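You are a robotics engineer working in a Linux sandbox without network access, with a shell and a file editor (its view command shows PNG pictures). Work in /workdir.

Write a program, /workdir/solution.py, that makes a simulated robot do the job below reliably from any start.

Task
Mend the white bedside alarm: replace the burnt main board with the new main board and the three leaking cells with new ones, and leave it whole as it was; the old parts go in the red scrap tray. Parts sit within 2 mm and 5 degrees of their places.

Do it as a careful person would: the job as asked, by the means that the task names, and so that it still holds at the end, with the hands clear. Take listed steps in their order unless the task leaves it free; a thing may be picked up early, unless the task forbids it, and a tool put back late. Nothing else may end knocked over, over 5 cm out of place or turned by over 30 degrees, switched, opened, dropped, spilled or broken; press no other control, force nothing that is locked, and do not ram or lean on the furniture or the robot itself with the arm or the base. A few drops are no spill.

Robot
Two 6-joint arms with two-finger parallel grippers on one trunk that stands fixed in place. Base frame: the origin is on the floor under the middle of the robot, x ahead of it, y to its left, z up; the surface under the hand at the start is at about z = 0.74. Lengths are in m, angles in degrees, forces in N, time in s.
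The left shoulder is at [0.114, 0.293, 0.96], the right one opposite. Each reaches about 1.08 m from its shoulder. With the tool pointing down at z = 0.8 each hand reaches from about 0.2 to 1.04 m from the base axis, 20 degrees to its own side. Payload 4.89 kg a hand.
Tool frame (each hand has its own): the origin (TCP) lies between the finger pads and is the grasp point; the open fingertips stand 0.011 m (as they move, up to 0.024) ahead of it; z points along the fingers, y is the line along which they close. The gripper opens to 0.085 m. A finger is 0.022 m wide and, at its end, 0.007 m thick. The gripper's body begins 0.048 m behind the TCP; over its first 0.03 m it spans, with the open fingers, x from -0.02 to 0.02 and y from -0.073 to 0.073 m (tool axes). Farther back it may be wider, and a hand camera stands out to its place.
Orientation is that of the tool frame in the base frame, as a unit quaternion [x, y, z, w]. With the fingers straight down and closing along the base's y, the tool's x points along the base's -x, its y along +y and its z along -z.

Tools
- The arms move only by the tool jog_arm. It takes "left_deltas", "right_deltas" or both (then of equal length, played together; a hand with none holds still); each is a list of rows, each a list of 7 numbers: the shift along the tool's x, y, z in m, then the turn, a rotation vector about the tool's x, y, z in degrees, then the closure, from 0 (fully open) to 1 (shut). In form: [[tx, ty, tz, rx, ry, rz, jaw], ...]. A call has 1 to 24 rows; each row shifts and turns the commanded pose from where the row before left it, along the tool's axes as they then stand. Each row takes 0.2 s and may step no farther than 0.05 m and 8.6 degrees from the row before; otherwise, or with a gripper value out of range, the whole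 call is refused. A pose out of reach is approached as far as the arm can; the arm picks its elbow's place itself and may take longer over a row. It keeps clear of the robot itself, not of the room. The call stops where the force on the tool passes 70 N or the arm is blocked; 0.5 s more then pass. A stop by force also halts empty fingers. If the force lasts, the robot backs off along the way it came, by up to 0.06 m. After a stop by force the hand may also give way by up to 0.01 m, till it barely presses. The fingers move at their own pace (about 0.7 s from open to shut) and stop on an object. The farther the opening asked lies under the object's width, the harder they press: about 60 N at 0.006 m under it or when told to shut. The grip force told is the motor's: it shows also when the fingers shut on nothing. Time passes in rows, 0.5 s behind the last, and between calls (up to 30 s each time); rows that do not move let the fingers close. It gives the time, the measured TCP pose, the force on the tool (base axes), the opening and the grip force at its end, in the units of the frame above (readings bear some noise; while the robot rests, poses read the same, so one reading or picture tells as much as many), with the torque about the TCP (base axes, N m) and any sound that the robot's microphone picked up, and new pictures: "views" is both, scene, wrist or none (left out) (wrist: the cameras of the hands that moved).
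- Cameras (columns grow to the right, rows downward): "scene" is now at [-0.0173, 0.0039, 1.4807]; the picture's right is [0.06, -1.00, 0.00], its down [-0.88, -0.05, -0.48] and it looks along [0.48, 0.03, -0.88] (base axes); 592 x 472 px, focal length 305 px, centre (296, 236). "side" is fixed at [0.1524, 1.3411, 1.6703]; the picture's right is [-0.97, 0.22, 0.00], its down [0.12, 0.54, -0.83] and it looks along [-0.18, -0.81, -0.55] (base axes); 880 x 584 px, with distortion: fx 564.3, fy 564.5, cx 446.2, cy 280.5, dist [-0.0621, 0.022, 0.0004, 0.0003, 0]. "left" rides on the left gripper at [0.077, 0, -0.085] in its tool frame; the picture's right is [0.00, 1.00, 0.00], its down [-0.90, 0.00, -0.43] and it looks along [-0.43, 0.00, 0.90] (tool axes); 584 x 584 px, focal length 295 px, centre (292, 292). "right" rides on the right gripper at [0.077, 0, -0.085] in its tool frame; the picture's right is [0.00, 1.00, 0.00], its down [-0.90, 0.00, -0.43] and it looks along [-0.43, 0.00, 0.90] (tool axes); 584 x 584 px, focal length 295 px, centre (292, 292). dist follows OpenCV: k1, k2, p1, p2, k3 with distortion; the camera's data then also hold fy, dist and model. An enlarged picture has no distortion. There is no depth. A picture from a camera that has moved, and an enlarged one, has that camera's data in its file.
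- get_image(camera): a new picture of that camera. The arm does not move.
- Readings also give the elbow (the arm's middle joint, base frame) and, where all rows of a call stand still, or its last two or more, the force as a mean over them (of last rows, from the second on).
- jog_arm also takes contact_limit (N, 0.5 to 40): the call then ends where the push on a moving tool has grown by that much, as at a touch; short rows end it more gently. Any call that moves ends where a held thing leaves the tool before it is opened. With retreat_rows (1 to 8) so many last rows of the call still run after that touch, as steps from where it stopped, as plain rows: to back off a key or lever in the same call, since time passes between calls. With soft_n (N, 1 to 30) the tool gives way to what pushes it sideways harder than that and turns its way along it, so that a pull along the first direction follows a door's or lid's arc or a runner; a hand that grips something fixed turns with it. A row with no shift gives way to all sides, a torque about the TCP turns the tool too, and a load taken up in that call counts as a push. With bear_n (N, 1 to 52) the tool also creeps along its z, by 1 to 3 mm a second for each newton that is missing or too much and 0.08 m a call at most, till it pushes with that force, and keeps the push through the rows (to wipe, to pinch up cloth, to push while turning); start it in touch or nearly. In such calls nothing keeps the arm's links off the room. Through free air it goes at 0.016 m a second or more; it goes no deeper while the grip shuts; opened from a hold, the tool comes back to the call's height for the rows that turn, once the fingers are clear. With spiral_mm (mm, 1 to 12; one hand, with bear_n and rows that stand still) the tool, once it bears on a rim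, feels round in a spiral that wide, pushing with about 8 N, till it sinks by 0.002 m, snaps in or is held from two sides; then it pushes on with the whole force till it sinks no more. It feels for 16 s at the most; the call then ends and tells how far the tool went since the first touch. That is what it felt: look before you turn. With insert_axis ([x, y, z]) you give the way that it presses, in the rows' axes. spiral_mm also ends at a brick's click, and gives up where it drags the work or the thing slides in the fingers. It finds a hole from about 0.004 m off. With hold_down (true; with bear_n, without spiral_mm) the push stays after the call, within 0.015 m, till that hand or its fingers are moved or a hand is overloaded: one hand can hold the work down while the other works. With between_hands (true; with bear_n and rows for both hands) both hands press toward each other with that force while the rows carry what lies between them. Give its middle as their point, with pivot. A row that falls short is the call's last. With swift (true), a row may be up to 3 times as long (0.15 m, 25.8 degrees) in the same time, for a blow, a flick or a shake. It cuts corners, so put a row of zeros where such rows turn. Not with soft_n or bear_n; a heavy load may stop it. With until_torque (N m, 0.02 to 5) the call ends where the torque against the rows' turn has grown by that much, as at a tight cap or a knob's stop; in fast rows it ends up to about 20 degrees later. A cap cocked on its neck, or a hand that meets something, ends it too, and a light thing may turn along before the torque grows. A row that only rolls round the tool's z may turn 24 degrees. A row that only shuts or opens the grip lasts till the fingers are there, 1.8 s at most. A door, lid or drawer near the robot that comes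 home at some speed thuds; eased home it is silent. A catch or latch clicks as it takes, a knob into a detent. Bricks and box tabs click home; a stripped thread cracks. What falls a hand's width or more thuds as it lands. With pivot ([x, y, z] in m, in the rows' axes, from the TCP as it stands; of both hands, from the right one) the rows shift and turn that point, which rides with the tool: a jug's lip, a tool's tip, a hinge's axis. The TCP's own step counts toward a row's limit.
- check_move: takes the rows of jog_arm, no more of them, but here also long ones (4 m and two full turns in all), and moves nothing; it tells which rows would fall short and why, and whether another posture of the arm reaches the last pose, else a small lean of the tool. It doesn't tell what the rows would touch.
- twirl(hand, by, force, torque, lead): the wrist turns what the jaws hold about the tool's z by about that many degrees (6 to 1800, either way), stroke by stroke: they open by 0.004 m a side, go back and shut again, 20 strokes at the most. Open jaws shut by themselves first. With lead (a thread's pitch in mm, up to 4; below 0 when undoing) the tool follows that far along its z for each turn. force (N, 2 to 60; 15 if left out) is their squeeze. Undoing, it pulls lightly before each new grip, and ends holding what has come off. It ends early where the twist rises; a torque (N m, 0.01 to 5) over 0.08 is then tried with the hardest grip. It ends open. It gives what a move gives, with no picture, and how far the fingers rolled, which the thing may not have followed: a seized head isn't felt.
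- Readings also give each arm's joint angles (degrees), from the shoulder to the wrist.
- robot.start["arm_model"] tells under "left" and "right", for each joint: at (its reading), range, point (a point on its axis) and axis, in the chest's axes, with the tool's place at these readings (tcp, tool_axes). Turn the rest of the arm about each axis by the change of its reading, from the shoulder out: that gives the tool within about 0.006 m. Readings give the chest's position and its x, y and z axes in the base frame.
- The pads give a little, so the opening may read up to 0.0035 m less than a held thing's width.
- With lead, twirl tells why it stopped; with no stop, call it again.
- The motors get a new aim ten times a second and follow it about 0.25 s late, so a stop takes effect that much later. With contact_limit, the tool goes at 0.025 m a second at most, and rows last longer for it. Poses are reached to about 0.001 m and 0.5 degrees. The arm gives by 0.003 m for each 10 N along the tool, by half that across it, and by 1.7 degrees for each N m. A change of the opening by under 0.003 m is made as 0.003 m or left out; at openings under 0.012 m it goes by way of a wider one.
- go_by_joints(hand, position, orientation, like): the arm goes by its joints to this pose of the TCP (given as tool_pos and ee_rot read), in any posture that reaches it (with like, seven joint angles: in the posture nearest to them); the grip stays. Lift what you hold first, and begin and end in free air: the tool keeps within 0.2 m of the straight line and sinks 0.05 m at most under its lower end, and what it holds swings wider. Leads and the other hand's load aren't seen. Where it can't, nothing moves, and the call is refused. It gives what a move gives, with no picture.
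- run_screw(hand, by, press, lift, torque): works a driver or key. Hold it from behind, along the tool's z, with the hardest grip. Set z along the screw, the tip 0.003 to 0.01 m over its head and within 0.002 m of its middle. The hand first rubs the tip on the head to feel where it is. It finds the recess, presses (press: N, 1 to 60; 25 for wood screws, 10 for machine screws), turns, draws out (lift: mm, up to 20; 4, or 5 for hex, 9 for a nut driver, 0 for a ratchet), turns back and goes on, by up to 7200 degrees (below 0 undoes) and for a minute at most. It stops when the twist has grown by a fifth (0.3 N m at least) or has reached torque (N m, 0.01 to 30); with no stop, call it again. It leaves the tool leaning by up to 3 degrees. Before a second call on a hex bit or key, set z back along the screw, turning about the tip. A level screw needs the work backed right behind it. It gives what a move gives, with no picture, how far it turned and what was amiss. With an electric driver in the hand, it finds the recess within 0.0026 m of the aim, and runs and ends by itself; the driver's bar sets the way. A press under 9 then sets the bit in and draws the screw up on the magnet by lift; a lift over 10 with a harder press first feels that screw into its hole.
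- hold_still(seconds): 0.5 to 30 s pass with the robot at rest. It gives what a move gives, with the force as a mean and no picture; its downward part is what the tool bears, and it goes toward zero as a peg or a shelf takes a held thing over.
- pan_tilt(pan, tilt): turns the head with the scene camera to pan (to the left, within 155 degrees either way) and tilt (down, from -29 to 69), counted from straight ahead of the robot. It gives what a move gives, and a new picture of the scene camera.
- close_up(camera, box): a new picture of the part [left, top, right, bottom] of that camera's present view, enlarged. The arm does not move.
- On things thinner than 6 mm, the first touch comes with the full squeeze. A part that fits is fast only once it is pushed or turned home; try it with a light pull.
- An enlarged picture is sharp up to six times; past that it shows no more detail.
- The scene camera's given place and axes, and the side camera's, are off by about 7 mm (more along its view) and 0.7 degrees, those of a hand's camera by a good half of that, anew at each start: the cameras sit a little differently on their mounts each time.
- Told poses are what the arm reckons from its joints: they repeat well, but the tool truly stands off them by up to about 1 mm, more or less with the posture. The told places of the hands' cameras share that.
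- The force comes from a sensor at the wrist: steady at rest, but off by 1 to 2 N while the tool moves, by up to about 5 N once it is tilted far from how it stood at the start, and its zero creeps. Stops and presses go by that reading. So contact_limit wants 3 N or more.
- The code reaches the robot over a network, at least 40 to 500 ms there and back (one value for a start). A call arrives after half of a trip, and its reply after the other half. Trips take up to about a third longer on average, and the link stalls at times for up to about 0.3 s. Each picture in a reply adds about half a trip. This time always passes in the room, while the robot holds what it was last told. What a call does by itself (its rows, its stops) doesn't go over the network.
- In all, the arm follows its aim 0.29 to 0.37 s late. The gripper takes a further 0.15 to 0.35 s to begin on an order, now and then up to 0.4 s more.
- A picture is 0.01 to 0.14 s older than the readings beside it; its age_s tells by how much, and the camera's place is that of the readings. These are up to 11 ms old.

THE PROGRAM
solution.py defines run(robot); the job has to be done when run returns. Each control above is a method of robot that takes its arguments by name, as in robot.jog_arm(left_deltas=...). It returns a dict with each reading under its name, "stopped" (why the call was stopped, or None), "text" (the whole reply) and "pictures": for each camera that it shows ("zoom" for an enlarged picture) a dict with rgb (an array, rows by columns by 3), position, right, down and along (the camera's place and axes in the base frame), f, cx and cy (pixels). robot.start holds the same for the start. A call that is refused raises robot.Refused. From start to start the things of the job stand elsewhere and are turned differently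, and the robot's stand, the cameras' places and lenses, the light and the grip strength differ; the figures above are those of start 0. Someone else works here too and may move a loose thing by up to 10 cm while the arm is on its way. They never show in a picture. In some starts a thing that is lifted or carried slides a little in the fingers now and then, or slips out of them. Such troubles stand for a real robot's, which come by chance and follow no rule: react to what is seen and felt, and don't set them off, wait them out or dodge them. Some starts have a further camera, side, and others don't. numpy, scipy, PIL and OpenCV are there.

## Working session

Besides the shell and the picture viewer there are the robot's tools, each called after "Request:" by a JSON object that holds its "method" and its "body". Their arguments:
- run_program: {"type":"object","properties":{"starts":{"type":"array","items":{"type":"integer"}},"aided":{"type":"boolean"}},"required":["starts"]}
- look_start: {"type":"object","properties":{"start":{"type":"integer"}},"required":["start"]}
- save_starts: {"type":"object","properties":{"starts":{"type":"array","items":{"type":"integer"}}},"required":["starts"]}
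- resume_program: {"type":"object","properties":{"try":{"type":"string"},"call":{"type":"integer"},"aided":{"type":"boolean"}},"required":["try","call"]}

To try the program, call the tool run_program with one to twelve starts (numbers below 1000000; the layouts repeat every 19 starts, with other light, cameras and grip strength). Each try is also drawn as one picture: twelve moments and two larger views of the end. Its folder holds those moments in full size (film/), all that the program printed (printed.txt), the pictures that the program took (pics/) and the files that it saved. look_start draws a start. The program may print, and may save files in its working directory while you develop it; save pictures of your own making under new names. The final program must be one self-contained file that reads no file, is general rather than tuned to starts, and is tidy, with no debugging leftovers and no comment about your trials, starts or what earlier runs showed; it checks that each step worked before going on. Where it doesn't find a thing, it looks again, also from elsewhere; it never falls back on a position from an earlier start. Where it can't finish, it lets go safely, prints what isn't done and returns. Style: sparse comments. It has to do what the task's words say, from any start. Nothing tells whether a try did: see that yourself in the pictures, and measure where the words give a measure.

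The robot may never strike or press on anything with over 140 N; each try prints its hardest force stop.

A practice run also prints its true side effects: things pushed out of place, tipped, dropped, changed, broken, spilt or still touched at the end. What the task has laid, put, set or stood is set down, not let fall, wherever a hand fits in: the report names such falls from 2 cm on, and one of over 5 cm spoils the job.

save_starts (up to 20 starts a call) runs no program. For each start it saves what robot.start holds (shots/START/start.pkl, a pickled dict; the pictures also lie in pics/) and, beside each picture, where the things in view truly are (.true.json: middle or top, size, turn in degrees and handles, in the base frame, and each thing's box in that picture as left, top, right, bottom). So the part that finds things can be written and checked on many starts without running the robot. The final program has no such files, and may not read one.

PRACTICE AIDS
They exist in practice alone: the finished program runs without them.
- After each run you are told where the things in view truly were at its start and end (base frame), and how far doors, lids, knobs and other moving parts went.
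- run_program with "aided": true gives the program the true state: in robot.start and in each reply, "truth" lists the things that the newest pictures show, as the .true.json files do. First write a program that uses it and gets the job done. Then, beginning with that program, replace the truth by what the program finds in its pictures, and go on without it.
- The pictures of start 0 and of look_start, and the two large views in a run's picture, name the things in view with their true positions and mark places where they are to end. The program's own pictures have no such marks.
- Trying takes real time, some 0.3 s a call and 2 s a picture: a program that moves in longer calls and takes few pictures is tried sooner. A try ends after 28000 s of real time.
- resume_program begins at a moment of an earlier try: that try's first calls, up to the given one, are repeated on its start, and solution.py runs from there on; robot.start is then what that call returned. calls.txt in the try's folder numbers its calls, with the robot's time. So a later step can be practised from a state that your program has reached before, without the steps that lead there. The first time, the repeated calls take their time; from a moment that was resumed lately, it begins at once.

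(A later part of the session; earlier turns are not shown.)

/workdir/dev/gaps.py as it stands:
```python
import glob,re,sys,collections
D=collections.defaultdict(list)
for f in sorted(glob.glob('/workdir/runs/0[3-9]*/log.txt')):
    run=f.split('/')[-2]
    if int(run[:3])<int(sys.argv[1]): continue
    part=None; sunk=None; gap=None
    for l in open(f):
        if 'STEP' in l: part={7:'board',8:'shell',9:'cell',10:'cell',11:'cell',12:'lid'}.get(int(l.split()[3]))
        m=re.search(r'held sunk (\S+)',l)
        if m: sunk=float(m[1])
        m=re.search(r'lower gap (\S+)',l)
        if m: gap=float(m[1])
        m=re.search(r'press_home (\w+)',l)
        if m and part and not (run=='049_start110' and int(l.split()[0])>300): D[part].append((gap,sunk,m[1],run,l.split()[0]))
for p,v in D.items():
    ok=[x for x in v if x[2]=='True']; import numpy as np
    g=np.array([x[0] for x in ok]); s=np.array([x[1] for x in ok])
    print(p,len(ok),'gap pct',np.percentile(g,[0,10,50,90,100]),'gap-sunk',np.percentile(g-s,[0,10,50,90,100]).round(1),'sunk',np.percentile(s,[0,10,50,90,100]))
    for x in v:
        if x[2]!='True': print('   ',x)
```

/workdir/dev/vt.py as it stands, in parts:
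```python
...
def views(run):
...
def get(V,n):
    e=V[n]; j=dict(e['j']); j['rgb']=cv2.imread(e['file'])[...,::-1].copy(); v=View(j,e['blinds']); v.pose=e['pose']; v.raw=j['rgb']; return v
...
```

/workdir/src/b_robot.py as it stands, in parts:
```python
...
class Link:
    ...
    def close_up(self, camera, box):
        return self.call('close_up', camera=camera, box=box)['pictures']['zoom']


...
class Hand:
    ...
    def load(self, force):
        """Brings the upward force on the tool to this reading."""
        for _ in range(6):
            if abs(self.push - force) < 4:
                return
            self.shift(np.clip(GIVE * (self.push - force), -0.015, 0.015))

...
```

```bash
cd /workdir && sed -n '/STEP 10/,$p' runs/049_start117/log.txt | cut -c1-175 | grep -v "= settle\|= spot" | head -48
```

```text
 256  476.1  STEP 10 fit new cell 2
 256  476.1  > put_in new cell 2 20
 256  476.1   > pick_up right new cell 2
 259  481.6      search NEW_CELL r 0.018 (0.4103 -0.1706 0.7540 y-84.0 p0.0) 0.75
 261  483.4     fit NEW_CELL (0.4108 -0.1708 0.7555 y-82.5 p-0.2) 1.00/1.00 ~ new cell [0.411, -0.17, 0.756] 8.0 0
 261  483.4    = measure_loose (0.4110 -0.1710 0.7560 y-82.5 p-0.0)
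 263  488.6     !  stopped in row 14 (right hand): TOUCH
 263  488.6    = lower gap 8.0 side [-0.1 -0.3] right (0.4109 -0.1713 0.7845 y-82.5 p0.2) F[0.0, -0.3, 1.7] w0.0168
 267  493.2      search NEW_CELL r 0.018 (0.4118 -0.1710 0.7560 y-82.5 p0.0) 0.75
 269  495.1     fit NEW_CELL (0.4111 -0.1710 0.7558 y-82.5 p-0.2) 1.00/1.00 ~ new cell [0.411, -0.17, 0.756] 8.0 0
 269  495.1    = measure_loose (0.4111 -0.1711 0.7561 y-82.5 p-0.0)
 272  504.6    = lower gap 0.0 side [-0.4 -0.1] right (0.4182 -0.1702 0.7754 y7.0 p-0.0) F[0.1, -0.5, 0.4] w0.0528
 274  507.3    = squeeze True right (0.4175 -0.1675 0.7756 y6.0 p0.1) F[-3.1, 9.4, 3.1] w0.0456
 276  510.4   = held_squarely False [0.4 -6.7 1.0 y-88.5]
 276  510.4   > transfer right new cell 2
 276  510.4    = free_place (0.4933 -0.0119 0.7562 y-129.3 p0.0)
 277  513.3    !  stopped in row 3 (right hand): the held thing left the tool
 281  521.2     !  stopped in row 14 (right hand): TOUCH
 281  521.2    = lower gap 12.8 side [0.1 0.4] right (0.4983 -0.0161 0.7764 y-41.1 p0.2) F[0.4, -0.7, 0.7] w0.0448
 284  526.2   > pick_up right new cell 2
 287  531.7      search NEW_CELL r 0.018 (0.4957 -0.0135 0.7562 y-120.3 p0.0) 0.85
 289  533.5     fit NEW_CELL (0.4960 -0.0138 0.7563 y-120.6 p0.6) 1.00/1.00 ~ new cell [0.496, -0.013, 0.756] -30.0 3
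 289  533.5    = measure_loose (0.4959 -0.0139 0.7561 y-120.6 p-0.0)
 290  537.5     !  stopped in row 15 (right hand): TOUCH
 290  537.5    = lower gap 6.6 side [-0.3  0.1] right (0.4956 -0.0138 0.7832 y-120.5 p-0.0) F[0.4, -0.3, 2.0] w0.0164
 294  542.1      search NEW_CELL r 0.018 (0.4959 -0.0139 0.7561 y-120.6 p0.0) 0.87
 296  543.9     fit NEW_CELL (0.4958 -0.0141 0.7569 y-120.7 p0.2) 1.00/0.85 ~ new cell [0.496, -0.013, 0.756] -30.0 3
 296  543.9    = measure_loose (0.4958 -0.0141 0.7562 y-120.5 p-0.0)
 299  553.4    = lower gap 0.0 side [0.6 0.4] right (0.5029 -0.0176 0.7743 y-30.6 p-0.2) F[0.4, 0.0, 0.4] w0.0524
 300  554.7    = squeeze True right (0.5029 -0.0177 0.7744 y-30.6 p-0.2) F[-0.1, -0.2, 0.7] w0.0444
 301  556.5   = held_squarely False [0.0 -7.9 2.2 y-89.9]
 301  556.5   > transfer right new cell 2
 301  556.5    = free_place (0.4933 -0.0119 0.7562 y-129.3 p0.0)
 303  562.7     !  stopped in row 14 (right hand): TOUCH
 303  562.7    = lower gap 11.8 side [0.3 0. ] right (0.4996 -0.0169 0.7742 y-39.5 p-0.1) F[0.6, -0.6, 0.6] w0.0444
 306  567.3   > pick_up right new cell 2
 309  572.1      search NEW_CELL r 0.018 (0.4933 -0.0119 0.7562 y-129.3 p0.0) 0.86
 311  574.0     fit NEW_CELL (0.4934 -0.0124 0.7561 y-129.5 p-0.3) 1.00/1.00 ~ new cell [0.493, -0.012, 0.756] -39.0 0
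 311  574.0    = measure_loose (0.4933 -0.0124 0.7561 y-129.5 p-0.0)
 312  578.0     !  stopped in row 15 (right hand): TOUCH
 312  578.0    = lower gap 6.8 side [-0.5  0.4] right (0.4928 -0.0120 0.7834 y-129.4 p0.0) F[0.4, -0.1, 0.8] w0.0172
 316  582.6      search NEW_CELL r 0.018 (0.4933 -0.0124 0.7561 y-129.5 p0.0) 0.87
 318  584.5     fit NEW_CELL (0.4932 -0.0124 0.7566 y-129.6 p-0.9) 1.00/1.00 ~ new cell [0.493, -0.012, 0.756] -39.0 0
 318  584.5    = measure_loose (0.4933 -0.0123 0.7562 y-129.4 p-0.0)
 321  594.1    = lower gap 0.0 side [0.5 0.5] right (0.4996 -0.0166 0.7747 y-39.6 p0.2) F[0.4, -0.7, 0.4] w0.0532
 322  595.7    = squeeze True right (0.4995 -0.0166 0.7741 y-39.2 p0.5) F[0.4, -0.1, 0.8] w0.0444
 323  597.4   = held_squarely False [-0.0 -7.5 2.6 y-90.3]
 323  597.4   > transfer right new cell 2
```

```bash
cd /workdir && sed -n '/STEP 9/,/STEP 10/p' runs/049_start117/log.txt | cut -c1-175 | grep -v "= spot" | head -30; grep "calibrate floor\|= calibrate" runs/049_start117/log.txt | cut -c1-200; cd dev; cat pv.py; python3 pv.py 4 330 049_start117:237,261,296,318
```

```text
 236  443.4  STEP 9 fit new cell 1
 236  443.4  > put_in new cell 1 20
 236  443.4   > pick_up right new cell 1
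 239  447.9      search NEW_CELL r 0.018 (0.3511 -0.1826 0.7540 y-69.0 p0.0) 0.68
 241  449.7     fit NEW_CELL (0.3517 -0.1840 0.7563 y-73.1 p-0.8) 1.00/1.00 ~ new cell [0.351, -0.183, 0.756] 17.0 0
 241  449.7    = measure_loose (0.3516 -0.1839 0.7561 y-73.3 p-0.0)
 243  455.5    = lower gap 0.0 side [-0.5  0.5] right (0.3511 -0.1834 0.7759 y-73.7 p0.1) F[0.6, -0.2, 0.5] w0.0164
 244  456.8    = settle off [-0.4  0.5  0.3] 0.19
 245  458.3    = squeeze True right (0.3513 -0.1834 0.7769 y-73.2 p-0.0) F[0.4, 0.0, 0.9] w0.0100
 246  460.1   = held_squarely True [-0.5 0.1 -0.3 y-0.1]
 248  465.0    search OPEN_BAY r 0.015 (0.4596 0.0773 0.7509 y-129.5 p0.0) 0.43
 248  465.0    fit OPEN_BAY (0.4602 0.0771 0.7509 y-129.3 p-0.0) 0.98/0.76 ~ clock front case [0.46, 0.076, 0.759] -129.0 0
 249  465.0    held sunk -0.2 1.00 at (0.4341 0.0472 0.8005 y141.0 p0.1) ~ new cell [0.434, 0.047, 0.8] -129.0 1
 249  465.0   = has_slid no
 250  467.2    = settle off [ 0.3 -0.   0.5] 0.20
 251  468.8     !  stopped in row 4 (right hand): TOUCH
 251  468.8    = lower gap 4.7 side [-0.2  0.1] right (0.4363 0.0478 0.8094 y140.6 p-0.0) F[0.2, -0.2, -0.3] w0.0100
 252  470.1    = shift -3.0 z0.8093 F[-0.7, -1.2, 4.7]
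 253  471.4     ! ['heard: snap'] 
 253  471.4    = shift -3.0 z0.8057 F[-0.7, -1.7, 4.1]
 253  471.4   = press_home True off [-0.   0.1  1. ]
 256  476.1  STEP 10 fit new cell 2
  22   43.6   = calibrate floor 0.7509 bias 0.0000 mount [-1.54  0.09 -2.88] [-0.25 -0.04  0.27] clock (0.4510 0.0741 0.7509 y-128.6 p-0.0)
  39   75.7   = calibrate floor 0.7509 bias -0.0000 mount [-3.75  0.23  4.17] [-0.14 -0.13 -0.27] clock (0.4497 0.0731 0.7509 y-128.2 p-0.0)
from vt import *
# python3 pv.py cols size run:n,n run:n
ims=[];labs=[]
for a in sys.argv[3:]:
    run,ns=a.split(':'); V=views(run)
    for n in map(int,ns.split(',')):
        m=min(V,key=lambda k:abs(k-n)); ims.append(get(V,m).raw[...,::-1].copy()); labs.append(f'{run[4:]}:{m}')
mont(ims,int(sys.argv[1]),int(sys.argv[2]),labels=labs)
```

View /workdir/runs/049_start117/film.png

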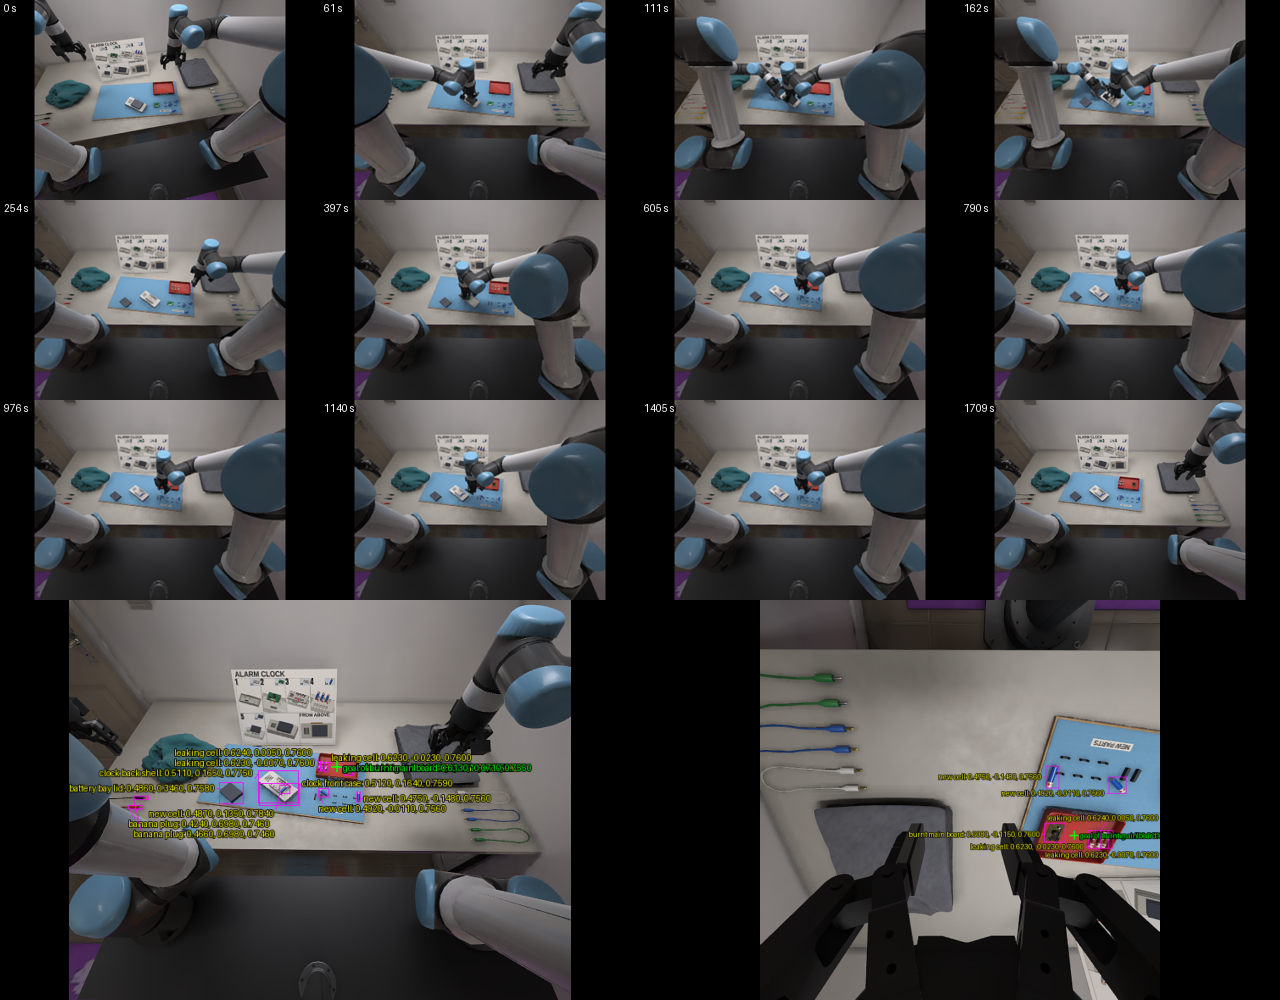

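```bash
cd /workdir/dev && python3 - <<'EOF'
import pickle
V=pickle.load(open('/workdir/runs/049_start117/views.pkl','rb'))
for n,name,pose,blinds,hp,held,truth in V:
    if 235<n<300: print(n,[(t['name'][:9],t.get('centre') or t.get('top'),t.get('yaw')) for t in truth if any(k in t['name'] for k in ('project','red scrap','front'))])
EOF
python3 pv.py 4 330 049_start117:259,269,287,296; ls -t /workdir/pics | head -2
```

```text
239 [('clock fro', [0.46, 0.076, 0.759], -129.0), ('red scrap', [0.568, -0.157, 0.755], -96.0), ('project b', [0.516, 0.055, 0.75], -96.0)]
241 [('clock fro', [0.46, 0.076, 0.759], -129.0), ('red scrap', [0.568, -0.157, 0.755], -96.0), ('project b', [0.516, 0.055, 0.75], -96.0)]
248 [('clock fro', [0.46, 0.076, 0.759], -129.0), ('red scrap', [0.568, -0.157, 0.755], -96.0), ('project b', [0.516, 0.055, 0.75], -96.0)]
249 [('clock fro', [0.46, 0.076, 0.759], -129.0), ('red scrap', [0.568, -0.157, 0.755], -96.0), ('project b', [0.516, 0.055, 0.75], -96.0)]
259 [('clock fro', [0.461, 0.076, 0.759], -129.0), ('red scrap', [0.568, -0.157, 0.755], -96.0), ('project b', [0.516, 0.055, 0.75], -96.0)]
261 [('clock fro', [0.461, 0.076, 0.759], -129.0), ('red scrap', [0.568, -0.157, 0.755], -96.0), ('project b', [0.516, 0.055, 0.75], -96.0)]
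267 [('clock fro', [0.461, 0.076, 0.759], -129.0), ('red scrap', [0.568, -0.157, 0.755], -96.0), ('project b', [0.516, 0.055, 0.75], -96.0)]
269 [('clock fro', [0.461, 0.076, 0.759], -129.0), ('red scrap', [0.568, -0.157, 0.755], -96.0), ('project b', [0.516, 0.055, 0.75], -96.0)]
287 [('clock fro', [0.512, 0.163, 0.759], -130.0), ('red scrap', [0.613, -0.071, 0.755], -98.0), ('project b', [0.564, 0.137, 0.75], -98.0)]
289 [('clock fro', [0.512, 0.163, 0.759], -130.0), ('red scrap', [0.613, -0.071, 0.755], -98.0), ('project b', [0.564, 0.137, 0.75], -98.0)]
294 [('clock fro', [0.512, 0.163, 0.759], -130.0), ('red scrap', [0.613, -0.071, 0.755], -98.0), ('project b', [0.564, 0.137, 0.75], -98.0)]
296 [('clock fro', [0.512, 0.163, 0.759], -130.0), ('red scrap', [0.613, -0.071, 0.755], -98.0), ('project b', [0.564, 0.137, 0.75], -98.0)]
a.png
b.png
```

```bash
cd /workdir/dev && cat mont.py
```

```text
import sys,cv2,glob,numpy as np
def mont(ims,cols=3,size=500,out='/workdir/pics/a.png',labels=None):
    o=[]
    for k,i in enumerate(ims):
        s=size/max(i.shape[:2]); i=cv2.resize(i,None,fx=s,fy=s,interpolation=cv2.INTER_AREA if s<1 else cv2.INTER_CUBIC)
        if i.ndim==2: i=cv2.cvtColor(i,cv2.COLOR_GRAY2BGR)
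        if labels: cv2.putText(i,str(labels[k]),(3,14),0,0.5,(0,255,255),1)
        o.append(i)
    H=max(i.shape[0] for i in o); W=max(i.shape[1] for i in o)
    o=[cv2.copyMakeBorder(i,0,H-i.shape[0],0,W-i.shape[1],0) for i in o]
    while len(o)%cols: o.append(o[0]*0)
    cv2.imwrite(out,np.vstack([np.hstack(o[k:k+cols]) for k in range(0,len(o),cols)]))
if __name__=='__main__':
    d=sorted(glob.glob('/workdir/runs/'+sys.argv[1]+'*'))[-1]
    fs=[sorted(glob.glob(f'{d}/pics/{n}*.png'))[0] for n in sys.argv[4:]]
    mont([cv2.imread(f) for f in fs],int(sys.argv[2]),int(sys.argv[3]),labels=[f.split('/')[-1] for f in fs])
```

View /workdir/pics/a.png

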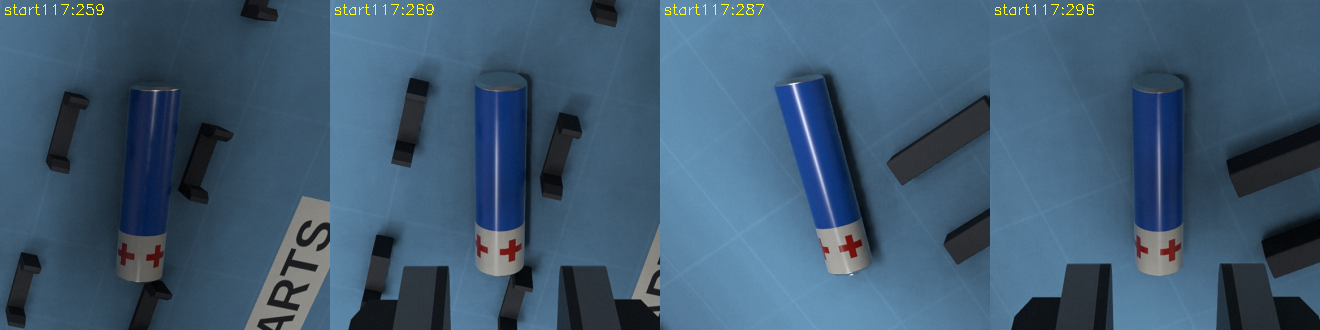

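```bash
cd /workdir && cat > solution.py <<'EOF'
def run(robot):
    s=robot.start; print({k:s[k] for k in ('t','right_tool_pos','right_force','right_moment','right_gripper_width')})
    r=robot.get_image(camera='right')
    print([(t['name'][:9],t.get('centre') or t.get('top'),t.get('yaw'),t.get('tilt')) for t in r['truth'] if any(k in t['name'] for k in ('project','red scrap','new cell'))])
    robot.close_up(camera='right',box=[192,300,392,500])
    robot.close_up(camera='scene',box=[230,150,430,330])
EOF
```

```text
(no output)
```

Request:
{"method": "resume_program", "body": {"try": "049_start117", "call": 276, "aided": true}}

```text
start 117: the program ran to its end; ended at 511 s after 3 calls; force stops 0; side effects: clock kit is still touched; ck cell0 is still touched; picture: runs/050_start117/film.png
truly, at the start (base frame, m): clock front case middle [0.451, 0.073, 0.759], turned -128.0 degrees; new main board middle [0.426, -0.076, 0.764], turned -96.0 degrees; clock back shell middle [0.45, 0.075, 0.775], turned -128.0 degrees; new cell middle [0.41, -0.17, 0.756], turned 8.0 degrees; new cell middle [0.351, -0.183, 0.756], turned 17.0 degrees; new cell middle [0.431, -0.235, 0.756], turned -114.0 degrees; battery bay lid middle [0.441, 0.064, 0.785], turned -128.0 degrees; red scrap tray top [0.568, -0.157, 0.755], turned -96.0 degrees; scrap tray middle [0.568, -0.157, 0.764], turned -96.0 degrees; project board middle [0.515, 0.055, 0.75], turned -96.0 degrees; teal t-shirt middle [0.644, 0.587, 0.776], its own corners (two of the hem, then the upper outer ends) [[0.589, 0.542, 0.741], [0.626, 0.658, 0.741], [0.567, 0.587, 0.744], [0.668, 0.507, 0.741]], the middle of its top edge [0.603, 0.507, 0.762], 14% lying open; leaflet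 middle [0.852, 0.146, 0.873], turned -88.0 degrees; folded grey t-shirt middle [0.714, -0.491, 0.769], turned -89.0 degrees; folded grey t-shirt middle [0.731, -0.486, 0.749], turned -91.0 degrees; banana plug middle [0.504, -0.552, 0.746], turned 0.0 degrees
truly, at the end (base frame, m): clock front case middle [0.46, 0.075, 0.789], turned -129.0 degrees; new main board middle [0.473, 0.093, 0.795], turned -129.0 degrees; clock back shell middle [0.46, 0.077, 0.804], turned -129.0 degrees; new cell middle [0.41, -0.169, 0.802], turned 6.0 degrees; new cell middle [0.437, 0.048, 0.817], turned -129.0 degrees; new cell middle [0.431, -0.236, 0.804], turned -114.0 degrees; battery bay lid middle [0.43, 0.256, 0.781], turned -129.0 degrees; burnt main board middle [0.562, -0.205, 0.798], turned 173.0 degrees; leaking cell middle [0.576, -0.103, 0.792], turned 82.0 degrees; leaking cell middle [0.576, -0.092, 0.791], turned -95.0 degrees; leaking cell middle [0.577, -0.082, 0.79], turned 86.0 degrees; red scrap tray top [0.568, -0.159, 0.79], turned -96.0 degrees; scrap tray middle [0.568, -0.158, 0.799], turned -96.0 degrees; project board middle [0.514, 0.053, 0.778], turned -96.0 degrees; banana plug middle [0.424, 0.698, 0.746], turned 180.0 degrees; banana plug middle [0.386, 0.698, 0.746], turned -180.0 degrees
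{'t': 510.4, 'right_tool_pos': [0.417, -0.1686, 0.8205], 'right_force': [0.3, -3.5, -13.0], 'right_moment': [-0.64, -0.17, -1.04], 'right_gripper_width': 0.0456}
[('new cell', [0.41, -0.169, 0.802], 6.0, 4), ('new cell', [0.437, 0.048, 0.817], -129.0, 5), ('new cell', [0.431, -0.236, 0.804], -114.0, 5), ('red scrap', [0.568, -0.159, 0.79], -96.0, None), ('project b', [0.514, 0.053, 0.778], -96.0, 5)]
```

```bash
cd /workdir
python3 - <<'EOF'
import pickle,glob,numpy as np
for f in sorted(glob.glob('/workdir/runs/0*/views.pkl')):
    try: V=pickle.load(open(f,'rb'))
    except Exception as e: continue
    p=np.array([t.get('centre') for v in V for t in v[-1] if 'project' in t['name']])
    if len(p) and np.ptp(p,axis=0).max()>0.004: print(f.split('/')[-2],np.ptp(p,axis=0))
EOF
sed -n '/STEP 12/,/STEP 14/p' runs/049_start118/log.txt | cut -c1-175 | grep -v "= settle\|= shift" | head -90
```

```text
042_start41 [0.022 0.028 0.   ]
049_start117 [0.049 0.082 0.   ]
 318  590.7  STEP 12 fit the lid
 318  590.7  > put_in lid 45
 318  590.7   > pick_up right lid
 321  594.8      search LID r 0.018 (0.4158 -0.2063 0.7505 y176.4 p-0.0) 0.10
 321  594.8     = spot right lid False
 321  594.8     > find right lid 0
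 322  594.8      search LID r 0.13 (0.4174 -0.1903 0.7505 y176.4 p-0.0) 0.89
 322  594.8      search LID r 0.13 (0.4190 -0.1935 0.7395 y176.4 p-0.0) 0.62
 322  594.8      search LID r 0.13 (0.4126 -0.1855 0.7605 y176.4 p-0.0) 0.81
 322  594.8      search LID r 0.13 (0.4046 -0.1951 0.7785 y-96.5 p-0.0) 0.33
 323  594.8      search LID r 0.018 (0.4150 -0.2079 0.7505 y176.4 p-0.0) 0.10
 323  594.8     = spot right lid False
 323  594.8     > find right lid 1
 325  598.6      search LID r 0.2 (0.5230 -0.2623 0.7505 y-177.8 p-0.0) 0.42
 325  598.6      search LID r 0.2 (0.5326 -0.2655 0.7395 y-177.8 p-0.0) 0.45
 325  598.6      search LID r 0.2 (0.5118 -0.2591 0.7605 y176.4 p-0.0) 0.38
 325  598.6      search LID r 0.2 (0.4750 -0.2527 0.7785 y179.3 p-0.0) 0.29
 327  602.7      search LID r 0.018 (0.5286 -0.2647 0.7395 y175.1 p-0.0) 0.22
 327  602.7     = spot right lid False
 327  602.7     > find right lid 2
 331  605.7      search LID r 0.15 (0.4158 -0.1887 0.7505 y176.4 p-0.0) 0.90
 331  605.7      search LID r 0.15 (0.4222 -0.1919 0.7395 y176.4 p-0.0) 0.91
 331  605.7      search LID r 0.15 (0.4094 -0.1855 0.7605 y176.4 p-0.0) 0.91
 331  605.7      search LID r 0.15 (0.3982 -0.1807 0.7785 y176.4 p-0.0) 0.88
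 333  609.8      search LID r 0.018 (0.4126 -0.1863 0.7605 y177.8 p-0.0) 0.79
 333  609.8     = spot right lid True
 335  611.6     fit LID (0.4164 -0.1907 0.7509 y176.4 p-0.0) 0.98/0.98 ~ battery bay lid [0.417, -0.192, 0.758] 176.0 0
 335  611.6    = measure_loose (0.4164 -0.1907 0.7509 y176.4 p-0.0)
 337  617.0    = lower gap 0.0 side [ 0.  -0.2] right (0.4164 -0.1909 0.7755 y176.2 p0.1) F[-0.3, -0.1, 0.7] w0.0694
 338  618.5    = squeeze True right (0.4164 -0.1908 0.7756 y176.2 p0.1) F[-0.7, 0.1, 1.0] w0.0554
 339  620.2   = held_squarely True [-0.0 -0.0 -0.4 y0.2]
 341  623.5    search OPEN_BAY r 0.015 (0.3478 0.0726 0.7505 y-102.3 p0.0) 0.27
 341  623.5    fit OPEN_BAY (0.3473 0.0723 0.7505 y-102.5 p-0.0) 0.91/0.62 ~ clock front case [0.349, 0.072, 0.759] -102.0 0
 341  623.5   = spot right clock True
 343  625.5    held sunk -0.4 0.53 at (0.3443 0.0591 0.7943 y-102.4 p0.2) ~ battery bay lid [0.344, 0.06, 0.802] -103.0 0
 343  625.5   = has_slid no
 345  628.2     !  stopped in row 4 (right hand): TOUCH
 345  628.2    = lower gap 8.8 side [-0.3 -0.3] right (0.3439 0.0588 0.8100 y-102.6 p-0.0) F[-0.4, 0.3, 0.2] w0.0554
 345  628.2   = press_home False off [-0.4  0.1  8.8]
 345  628.2   = held_squarely True [-0.0 -0.0 -0.4 y0.2]
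 348  630.9    search OPEN_BAY r 0.015 (0.3473 0.0731 0.7505 y-102.5 p0.0) 0.27
 348  630.9    fit OPEN_BAY (0.3470 0.0727 0.7505 y-102.5 p-0.0) 0.88/0.88 ~ clock front case [0.349, 0.072, 0.759] -102.0 0
 348  630.9   = spot right clock True
 350  632.9    held sunk -0.1 0.61 at (0.3436 0.0594 0.7941 y-102.8 p0.4) ~ battery bay lid [0.344, 0.06, 0.802] -103.0 0
 350  632.9   = has_slid no
 352  635.6     !  stopped in row 4 (right hand): TOUCH
 352  635.6    = lower gap 9.5 side [ 0.  -0.4] right (0.3437 0.0588 0.8107 y-103.1 p0.5) F[-0.3, -0.1, 0.1] w0.0554
 352  635.6   = press_home False off [-0.3 -0.3  9.5]
 352  635.6   > transfer right lid
 352  635.6    = free_place (0.4059 0.1945 0.7505 y-102.5 p0.0)
 355  643.1     !  stopped in row 13 (right hand): TOUCH
 355  643.1    = lower gap 12.5 side [0.6 0.7] right (0.4066 0.1952 0.7757 y-102.6 p0.2) F[0.0, -0.3, 1.0] w0.0554
 358  648.1   > pick_up right lid
 361  650.8      search LID r 0.018 (0.4067 0.1953 0.7505 y-102.5 p0.0) 0.92
 361  650.8     = spot right lid True
 363  652.7     fit LID (0.4062 0.1958 0.7505 y-102.4 p-0.0) 0.99/0.99 ~ battery bay lid [0.407, 0.196, 0.758] -103.0 0
 363  652.7    = measure_loose (0.4062 0.1958 0.7505 y-102.4 p-0.0)
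 364  657.0    = lower gap 0.0 side [-0.6 -0.1] right (0.4056 0.1957 0.7747 y-102.6 p0.2) F[-0.5, -0.1, -0.2] w0.0698
 366  659.7    = squeeze True right (0.4066 0.1957 0.7750 y-102.6 p0.2) F[-0.5, 0.1, 0.9] w0.0554
 367  661.4   = held_squarely True [0.0 0.1 -0.2 y0.2]
 369  663.4    search OPEN_BAY r 0.015 (0.3470 0.0727 0.7505 y-103.3 p0.0) 0.28
 369  663.4    fit OPEN_BAY (0.3470 0.0730 0.7505 y-102.8 p-0.0) 0.89/0.89 ~ clock front case [0.349, 0.073, 0.759] -103.0 0
 369  663.4   = spot right clock True
 371  665.4    held sunk -0.4 0.57 at (0.3440 0.0595 0.7945 y-102.4 p-0.0) ~ battery bay lid [0.344, 0.06, 0.803] -103.0 0
 371  665.4   = has_slid no
 373  668.6     !  stopped in row 6 (right hand): TOUCH
 373  668.6    = lower gap 1.3 side [0. 0.] right (0.3436 0.0597 0.8023 y-103.1 p0.2) F[-0.5, 0.2, 0.4] w0.0554
 376  672.4     ! ['heard: snap'] 
 379  676.2   = press_home True off [0.3 0.8 0.3]
 382  680.2  STEP 13 check the clock
 382  680.2  > finish
 384  681.4    search CLOSED_CLOCK r 0.015 (0.3470 0.0746 0.7505 y-102.8 p0.0) 0.87
 384  681.4    fit CLOSED_CLOCK (0.3472 0.0745 0.7505 y-102.7 p-0.0) 0.88/0.43 ~ clock front case [0.349, 0.073, 0.759] -103.0 0
 384  681.4   = spot right clock True
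 384  681.4   > transfer right clock
 384  681.4    > pick_up right clock
 387  684.8       search CLOSED_CLOCK r 0.015 (0.3464 0.0745 0.7505 y-102.7 p0.0) 0.63
 387  684.8       fit CLOSED_CLOCK (0.3467 0.0745 0.7505 y-102.7 p-0.0) 0.68/0.68 ~ clock front case [0.349, 0.073, 0.759] -103.0 0
 387  684.8      = spot right clock False
 387  684.8      > find right clock 0
 388  684.8       search CLOSED_CLOCK r 0.13 (0.3451 0.0724 0.7505 y-102.7 p0.0) 0.54
 389  684.8       search CLOSED_CLOCK r 0.015 (0.3467 0.0740 0.7505 y-102.7 p0.0) 0.63
 389  684.8       fit CLOSED_CLOCK (0.3466 0.0740 0.7505 y-102.7 p-0.0) 0.73/0.38 ~ clock front case [0.349, 0.073, 0.759] -103.0 0
 389  684.8      = spot right clock True
 391  688.1      fit CLOSED_CLOCK (0.3469 0.0744 0.7505 y-102.8 p-0.0) 0.76/0.76 ~ clock front case [0.349, 0.073, 0.759] -103.0 0
 391  688.1     = measure_loose (0.3469 0.0744 0.7505 y-102.8 p-0.0)
 392  692.3     = lower gap 0.0 side [-0.1 -0.4] right (0.3371 0.0311 0.7719 y-102.6 p0.2) F[-0.5, 0.2, 0.5] w0.0850
 394  695.0     = squeeze True right (0.3370 0.0310 0.7709 y-102.6 p0.1) F[-0.2, 0.6, 0.4] w0.0698
 397  699.5     !  stopped in row 4 (right hand): TOUCH
 397  699.5    = lower gap 12.4 side [ 0.1 -0.1] right (0.3560 0.0307 0.7713 y-78.8 p0.2) F[-0.3, 0.4, -1.6] w0.0698
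```

```bash
cd /workdir && wc -l src/*.py && cat src/b_robot.py
```

```text
  453 src/a_vision.py
  254 src/b_robot.py
  903 src/c_job.py
 1610 total


# The robot

class Trouble(Exception):
    """A step did not work out."""


class Slipped(Trouble):
    """The held part has left the fingers."""

    def __init__(self, hand, part):
        super().__init__(f'the {part.name} slipped')
        self.hand, self.part = hand, part


WIDE = 0.0855
GIVE = 0.00023
RESOLUTION = 0.001
POINTING_DOWN = frame(roll=180)
STAND_STILL = [[0] * 6] * 2


def fingertip(width):
    """How far the fingertips stand ahead of the TCP at this opening."""
    swing = np.sin(np.radians(-5.4)) + width / 0.1143
    return 0.011 + 0.05715 * (np.sqrt(1 - swing ** 2) - np.cos(np.radians(40.6)))


def grip_at(x, y, z, width, yaw=0.0, lean=0.0, along=0.0):
    """Tool pose that puts a point of the fingertips' line, this far along it, at x, y, z."""
    return frame(x, y, z, yaw, lean) @ POINTING_DOWN @ frame(-along, 0, -fingertip(width))


class Link:
    """The robot with its latest readings and the sounds heard."""

    def __init__(self, robot):
        self.robot, self.last, self.heard = robot, robot.start, ''

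    def call(self, tool, **arguments):
        try:
            reply = getattr(self.robot, tool)(**arguments)
        except self.robot.Refused as refusal:
            raise Trouble(f'{tool} was refused: {refusal}')
        if 'left_tool_pos' in reply:
            self.last = reply
        self.heard += ' '.join(line for line in reply['text'].splitlines() if 'heard' in line)
        return reply

    def close_up(self, camera, box):
        return self.call('close_up', camera=camera, box=box)['pictures']['zoom']


class Arm:
    """Joint angles for a tool pose, from the robot's arm model."""

    ELBOW, ROLL = (25, 156.5), 170

    def __init__(self, start, name):
        model, joints = start['arm_model'][name], [0, 1, 3, 4, 5, 6]
        chest = np.eye(4)
        chest[:3, :3], chest[:3, 3] = np.transpose(start['chest axes']), start['chest position']
        self.home = np.radians(model['at'])[joints]
        self.points = apply(chest, model['point'])[joints]
        self.axes = (model['axis'] @ chest[:3, :3].T)[joints]
        self.tool = np.eye(4)
        self.tool[:3, :3], self.tool[:3, 3] = np.transpose(model['tool_axes']), model['tcp']
        self.tool = chest @ self.tool
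        self.sense = np.sign(self.axes[5] @ self.tool[:3, 2])

    def solve(self, goal):
        """The joint angles that come nearest to a pose, and whether they get there."""
        angles = self.home.copy()
        angles[5] -= self.sense * np.radians(wrap(heading(goal) - heading(self.tool)))
        for _ in range(40):
            chain, points, axes = np.eye(4), [], []
            for point, axis, turn in zip(self.points, self.axes, angles - self.home):
                points.append(apply(chain, point))
                axes.append(chain[:3, :3] @ axis)
                chain = chain @ nudge([*point, *axis * turn]) @ nudge([*-point, 0, 0, 0])
            tool = chain @ self.tool
            twist = cv2.Rodrigues(goal[:3, :3] @ tool[:3, :3].T)[0].ravel()
            error = np.concatenate([goal[:3, 3] - tool[:3, 3], 0.3 * twist])
            if norm(error) < 0.001:
                break
            slopes = np.hstack([np.cross(axes, tool[:3, 3] - points), 0.3 * np.array(axes)]).T
            step = np.linalg.solve(slopes.T @ slopes + 1e-4 * np.eye(6), slopes.T @ error)
            angles += step * min(1, 0.35 / np.abs(step).max())
        return wrap(np.degrees(angles)), norm(error) < 0.001

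    def reaches(self, goal, margin=0):
        """Whether the elbow is neither stretched nor folded up at this pose."""
        angles, there = self.solve(goal)
        return there and self.ELBOW[0] + margin < angles[2] < self.ELBOW[1] - margin

    def roll(self, goal):
        """How far the wrist is turned from its middle, counted like the heading."""
        return -self.sense * self.solve(goal)[0][5]

    def within_roll(self, goal):
        roll = self.roll(goal)
        return goal @ frame(yaw=roll - np.clip(roll, -self.ROLL, self.ROLL))

    def within_reach(self, goal):
        """The pose, shifted toward the middle of the arm's range as far as is needed."""
        out = goal[:2, 3] - self.points[0, :2]
        step = frame(*out / norm(out) * (0.01 if norm(out) < 0.65 else -0.01))
        for _ in range(30):
            if self.reaches(goal, -2):
                break
            goal = step @ goal
        return goal


class Hand:
    def __init__(self, link, name, rest):
        self.link, self.name, self.rest = link, name, rest
        self.arm = Arm(link.robot.start, name)
        self.opening = WIDE
        self.bias = 0.0
        self.part = self.held = None
        self.lens = View(link.robot.start['pictures'][name])
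        self.camera, self.mount = inv(self.pose) @ self.lens.pose, np.eye(4)

    def reading(self, what):
        return self.link.last[f'{self.name}_{what}']

    @property
    def pose(self):
        pose = frame(*self.reading('tool_pos'))
        pose[:3, :3] = Rotation.from_quat(self.reading('ee_rot')).as_matrix()
        return raised(pose, self.bias)

    @property
    def width(self):
        return self.reading('gripper_width')

    @property
    def push(self):
        return self.reading('force')[2]

    def blinds(self):
        """Boxes around the gripper and what it holds."""
        inner, tip = self.width / 2, fingertip(self.width)
        body = [[(-0.039, -0.039, -0.2), (0.039, 0.039, -0.0655)],
                [(-0.012, -0.039, -0.1), (0.012, 0.039, -0.05)]]
        finger = [[(-0.012, inner, tip - 0.04), (0.012, inner + 0.009, tip)],
                  [(-0.015, inner + 0.005, -0.03), (0.015, inner + 0.022, tip - 0.015)],
                  [(-0.021, inner + 0.002, -0.1), (0.021, 0.077, tip - 0.04)]]
        blinds = [(self.pose, box) for box in np.vstack([body, finger, np.multiply(finger, [1, -1, 1])])]
        return blinds + ([(self.pose @ self.held, 1.03 * self.part.shape.box)] if self.part else [])

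    def jut(self, pose):
        """How much lower than usual the fingertips or the held part reach if it has this pose."""
        tips = apply(inv(self.held), lattice([-0.011, 0.011], 0, fingertip(self.width)))
        lowest = apply(pose, np.vstack([tips, lattice(*self.part.shape.box.T)]))[:, 2].min()
        return max(0.0, pose[2, 3] - self.part.rest - lowest)

    def photo(self, points=None):
        """A picture of the hand's camera, enlarged to these points if there are any."""
        if points is None:
            picture = self.link.call('get_image', camera=self.name)['pictures'][self.name]
        else:
            self.lens.pose = self.pose @ self.camera @ self.mount
            picture = self.link.close_up(self.name, self.lens.window(points))
        view = View(picture, self.blinds())
        view.pose = raised(view.pose, self.bias) @ self.mount
        return view

    def jog(self, rows, **options):
        jaw = float(np.clip(1 - self.opening / WIDE, 0, 1))
        rows = [[*map(float, row), jaw] for row in rows]
        stopped = self.link.call('jog_arm', **{self.name + '_deltas': rows}, **options)['stopped']
        if stopped and 'left the tool' in stopped:
            self.link.call('hold_still', seconds=0.6)
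            stopped = None
        if self.part and self.width < self.part.width - 0.005:
            self.part.pose = self.pose @ self.held
            part, self.part = self.part, None
            raise Slipped(self, part)
        return stopped

    def rows(self, start, goal, step):
        """Rows along the straight line, turning the way that the wrist has room for."""
        spin = wrap(heading(goal) - heading(start))
        spin += 360 * round((self.arm.roll(goal) - self.arm.roll(start) - spin) / 360)
        rest = Rotation.from_matrix((inv(start) @ frame(yaw=-spin) @ goal)[:3, :3]).as_rotvec()
        shift = goal[:3, 3] - start[:3, 3]
        count = int(max(norm(shift) / step, (abs(spin) + np.degrees(norm(rest))) / 8)) + 1
        rows, before = [], start
        for t in np.arange(1, count + 1) / count:
            pose = frame(yaw=t * spin) @ start @ nudge([0, 0, 0, *t * rest])
            pose[:3, 3] = start[:3, 3] + t * shift
            row, before = inv(before) @ pose, pose
            rows.append([*row[:3, 3], *Rotation.from_matrix(row[:3, :3]).as_rotvec(degrees=True)])
        return rows

    def play(self, goal, step, **options):
        for _ in range(5):
            rows = self.rows(self.pose, goal, step) + STAND_STILL
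            stopped = self.jog(rows[:24], **options)
            if stopped or len(rows) <= 24:
                break
        return stopped

    def move(self, goal, step=0.04):
        """Moves through free air until the hand is there."""
        for _ in range(4):
            distance, angle = apart(self.pose, goal)
            if distance < 0.003 and angle < 1.2:
                return
            stopped = self.play(goal, step)
            if stopped:
                raise Trouble(f'the {self.name} hand was stopped: {stopped}')
        raise Trouble(f'the {self.name} hand fell short')

    def settle(self, goal):
        """Takes out the last small error, in whole steps of the arm's resolution."""
        for _ in range(3):
            error = (goal - self.pose)[:3, 3] / RESOLUTION
            shift = RESOLUTION * np.round(error) * (np.abs(error) > 0.6)
            turn = Rotation.from_matrix((inv(self.pose) @ goal)[:3, :3]).as_rotvec(degrees=True)
            turn *= np.abs(turn) > 0.45
            if not shift.any() and not turn.any():
                return
            self.jog([[*shift @ self.pose[:3, :3], *turn]] + STAND_STILL)

    def lower(self, goal, force=4.0):
        """Goes gently to a pose; gives the height that is left if it touches before."""
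        touched = self.play(goal, 0.004, contact_limit=force)
        gap = self.pose[2, 3] - goal[2, 3]
        return max(0.0, gap) if touched or gap > 0.003 else 0.0

    def shift(self, up):
        """Shifts the aim up or down, whatever the load, and waits for a steady force."""
        self.jog([[*self.pose[2, :3] * up, 0, 0, 0]] + STAND_STILL)

    def load(self, force):
        """Brings the upward force on the tool to this reading."""
        for _ in range(6):
            if abs(self.push - force) < 4:
                return
            self.shift(np.clip(GIVE * (self.push - force), -0.015, 0.015))

    def set_opening(self, width):
        if width != self.opening:
            self.opening = width
            self.jog([[0] * 6])

    def squeeze(self, width):
        """Shuts the fingers hard on something this wide; tells whether it is there."""
        self.set_opening(max(0.0, width - 0.011))
        return width - 0.0037 < self.width < width + 0.002
```

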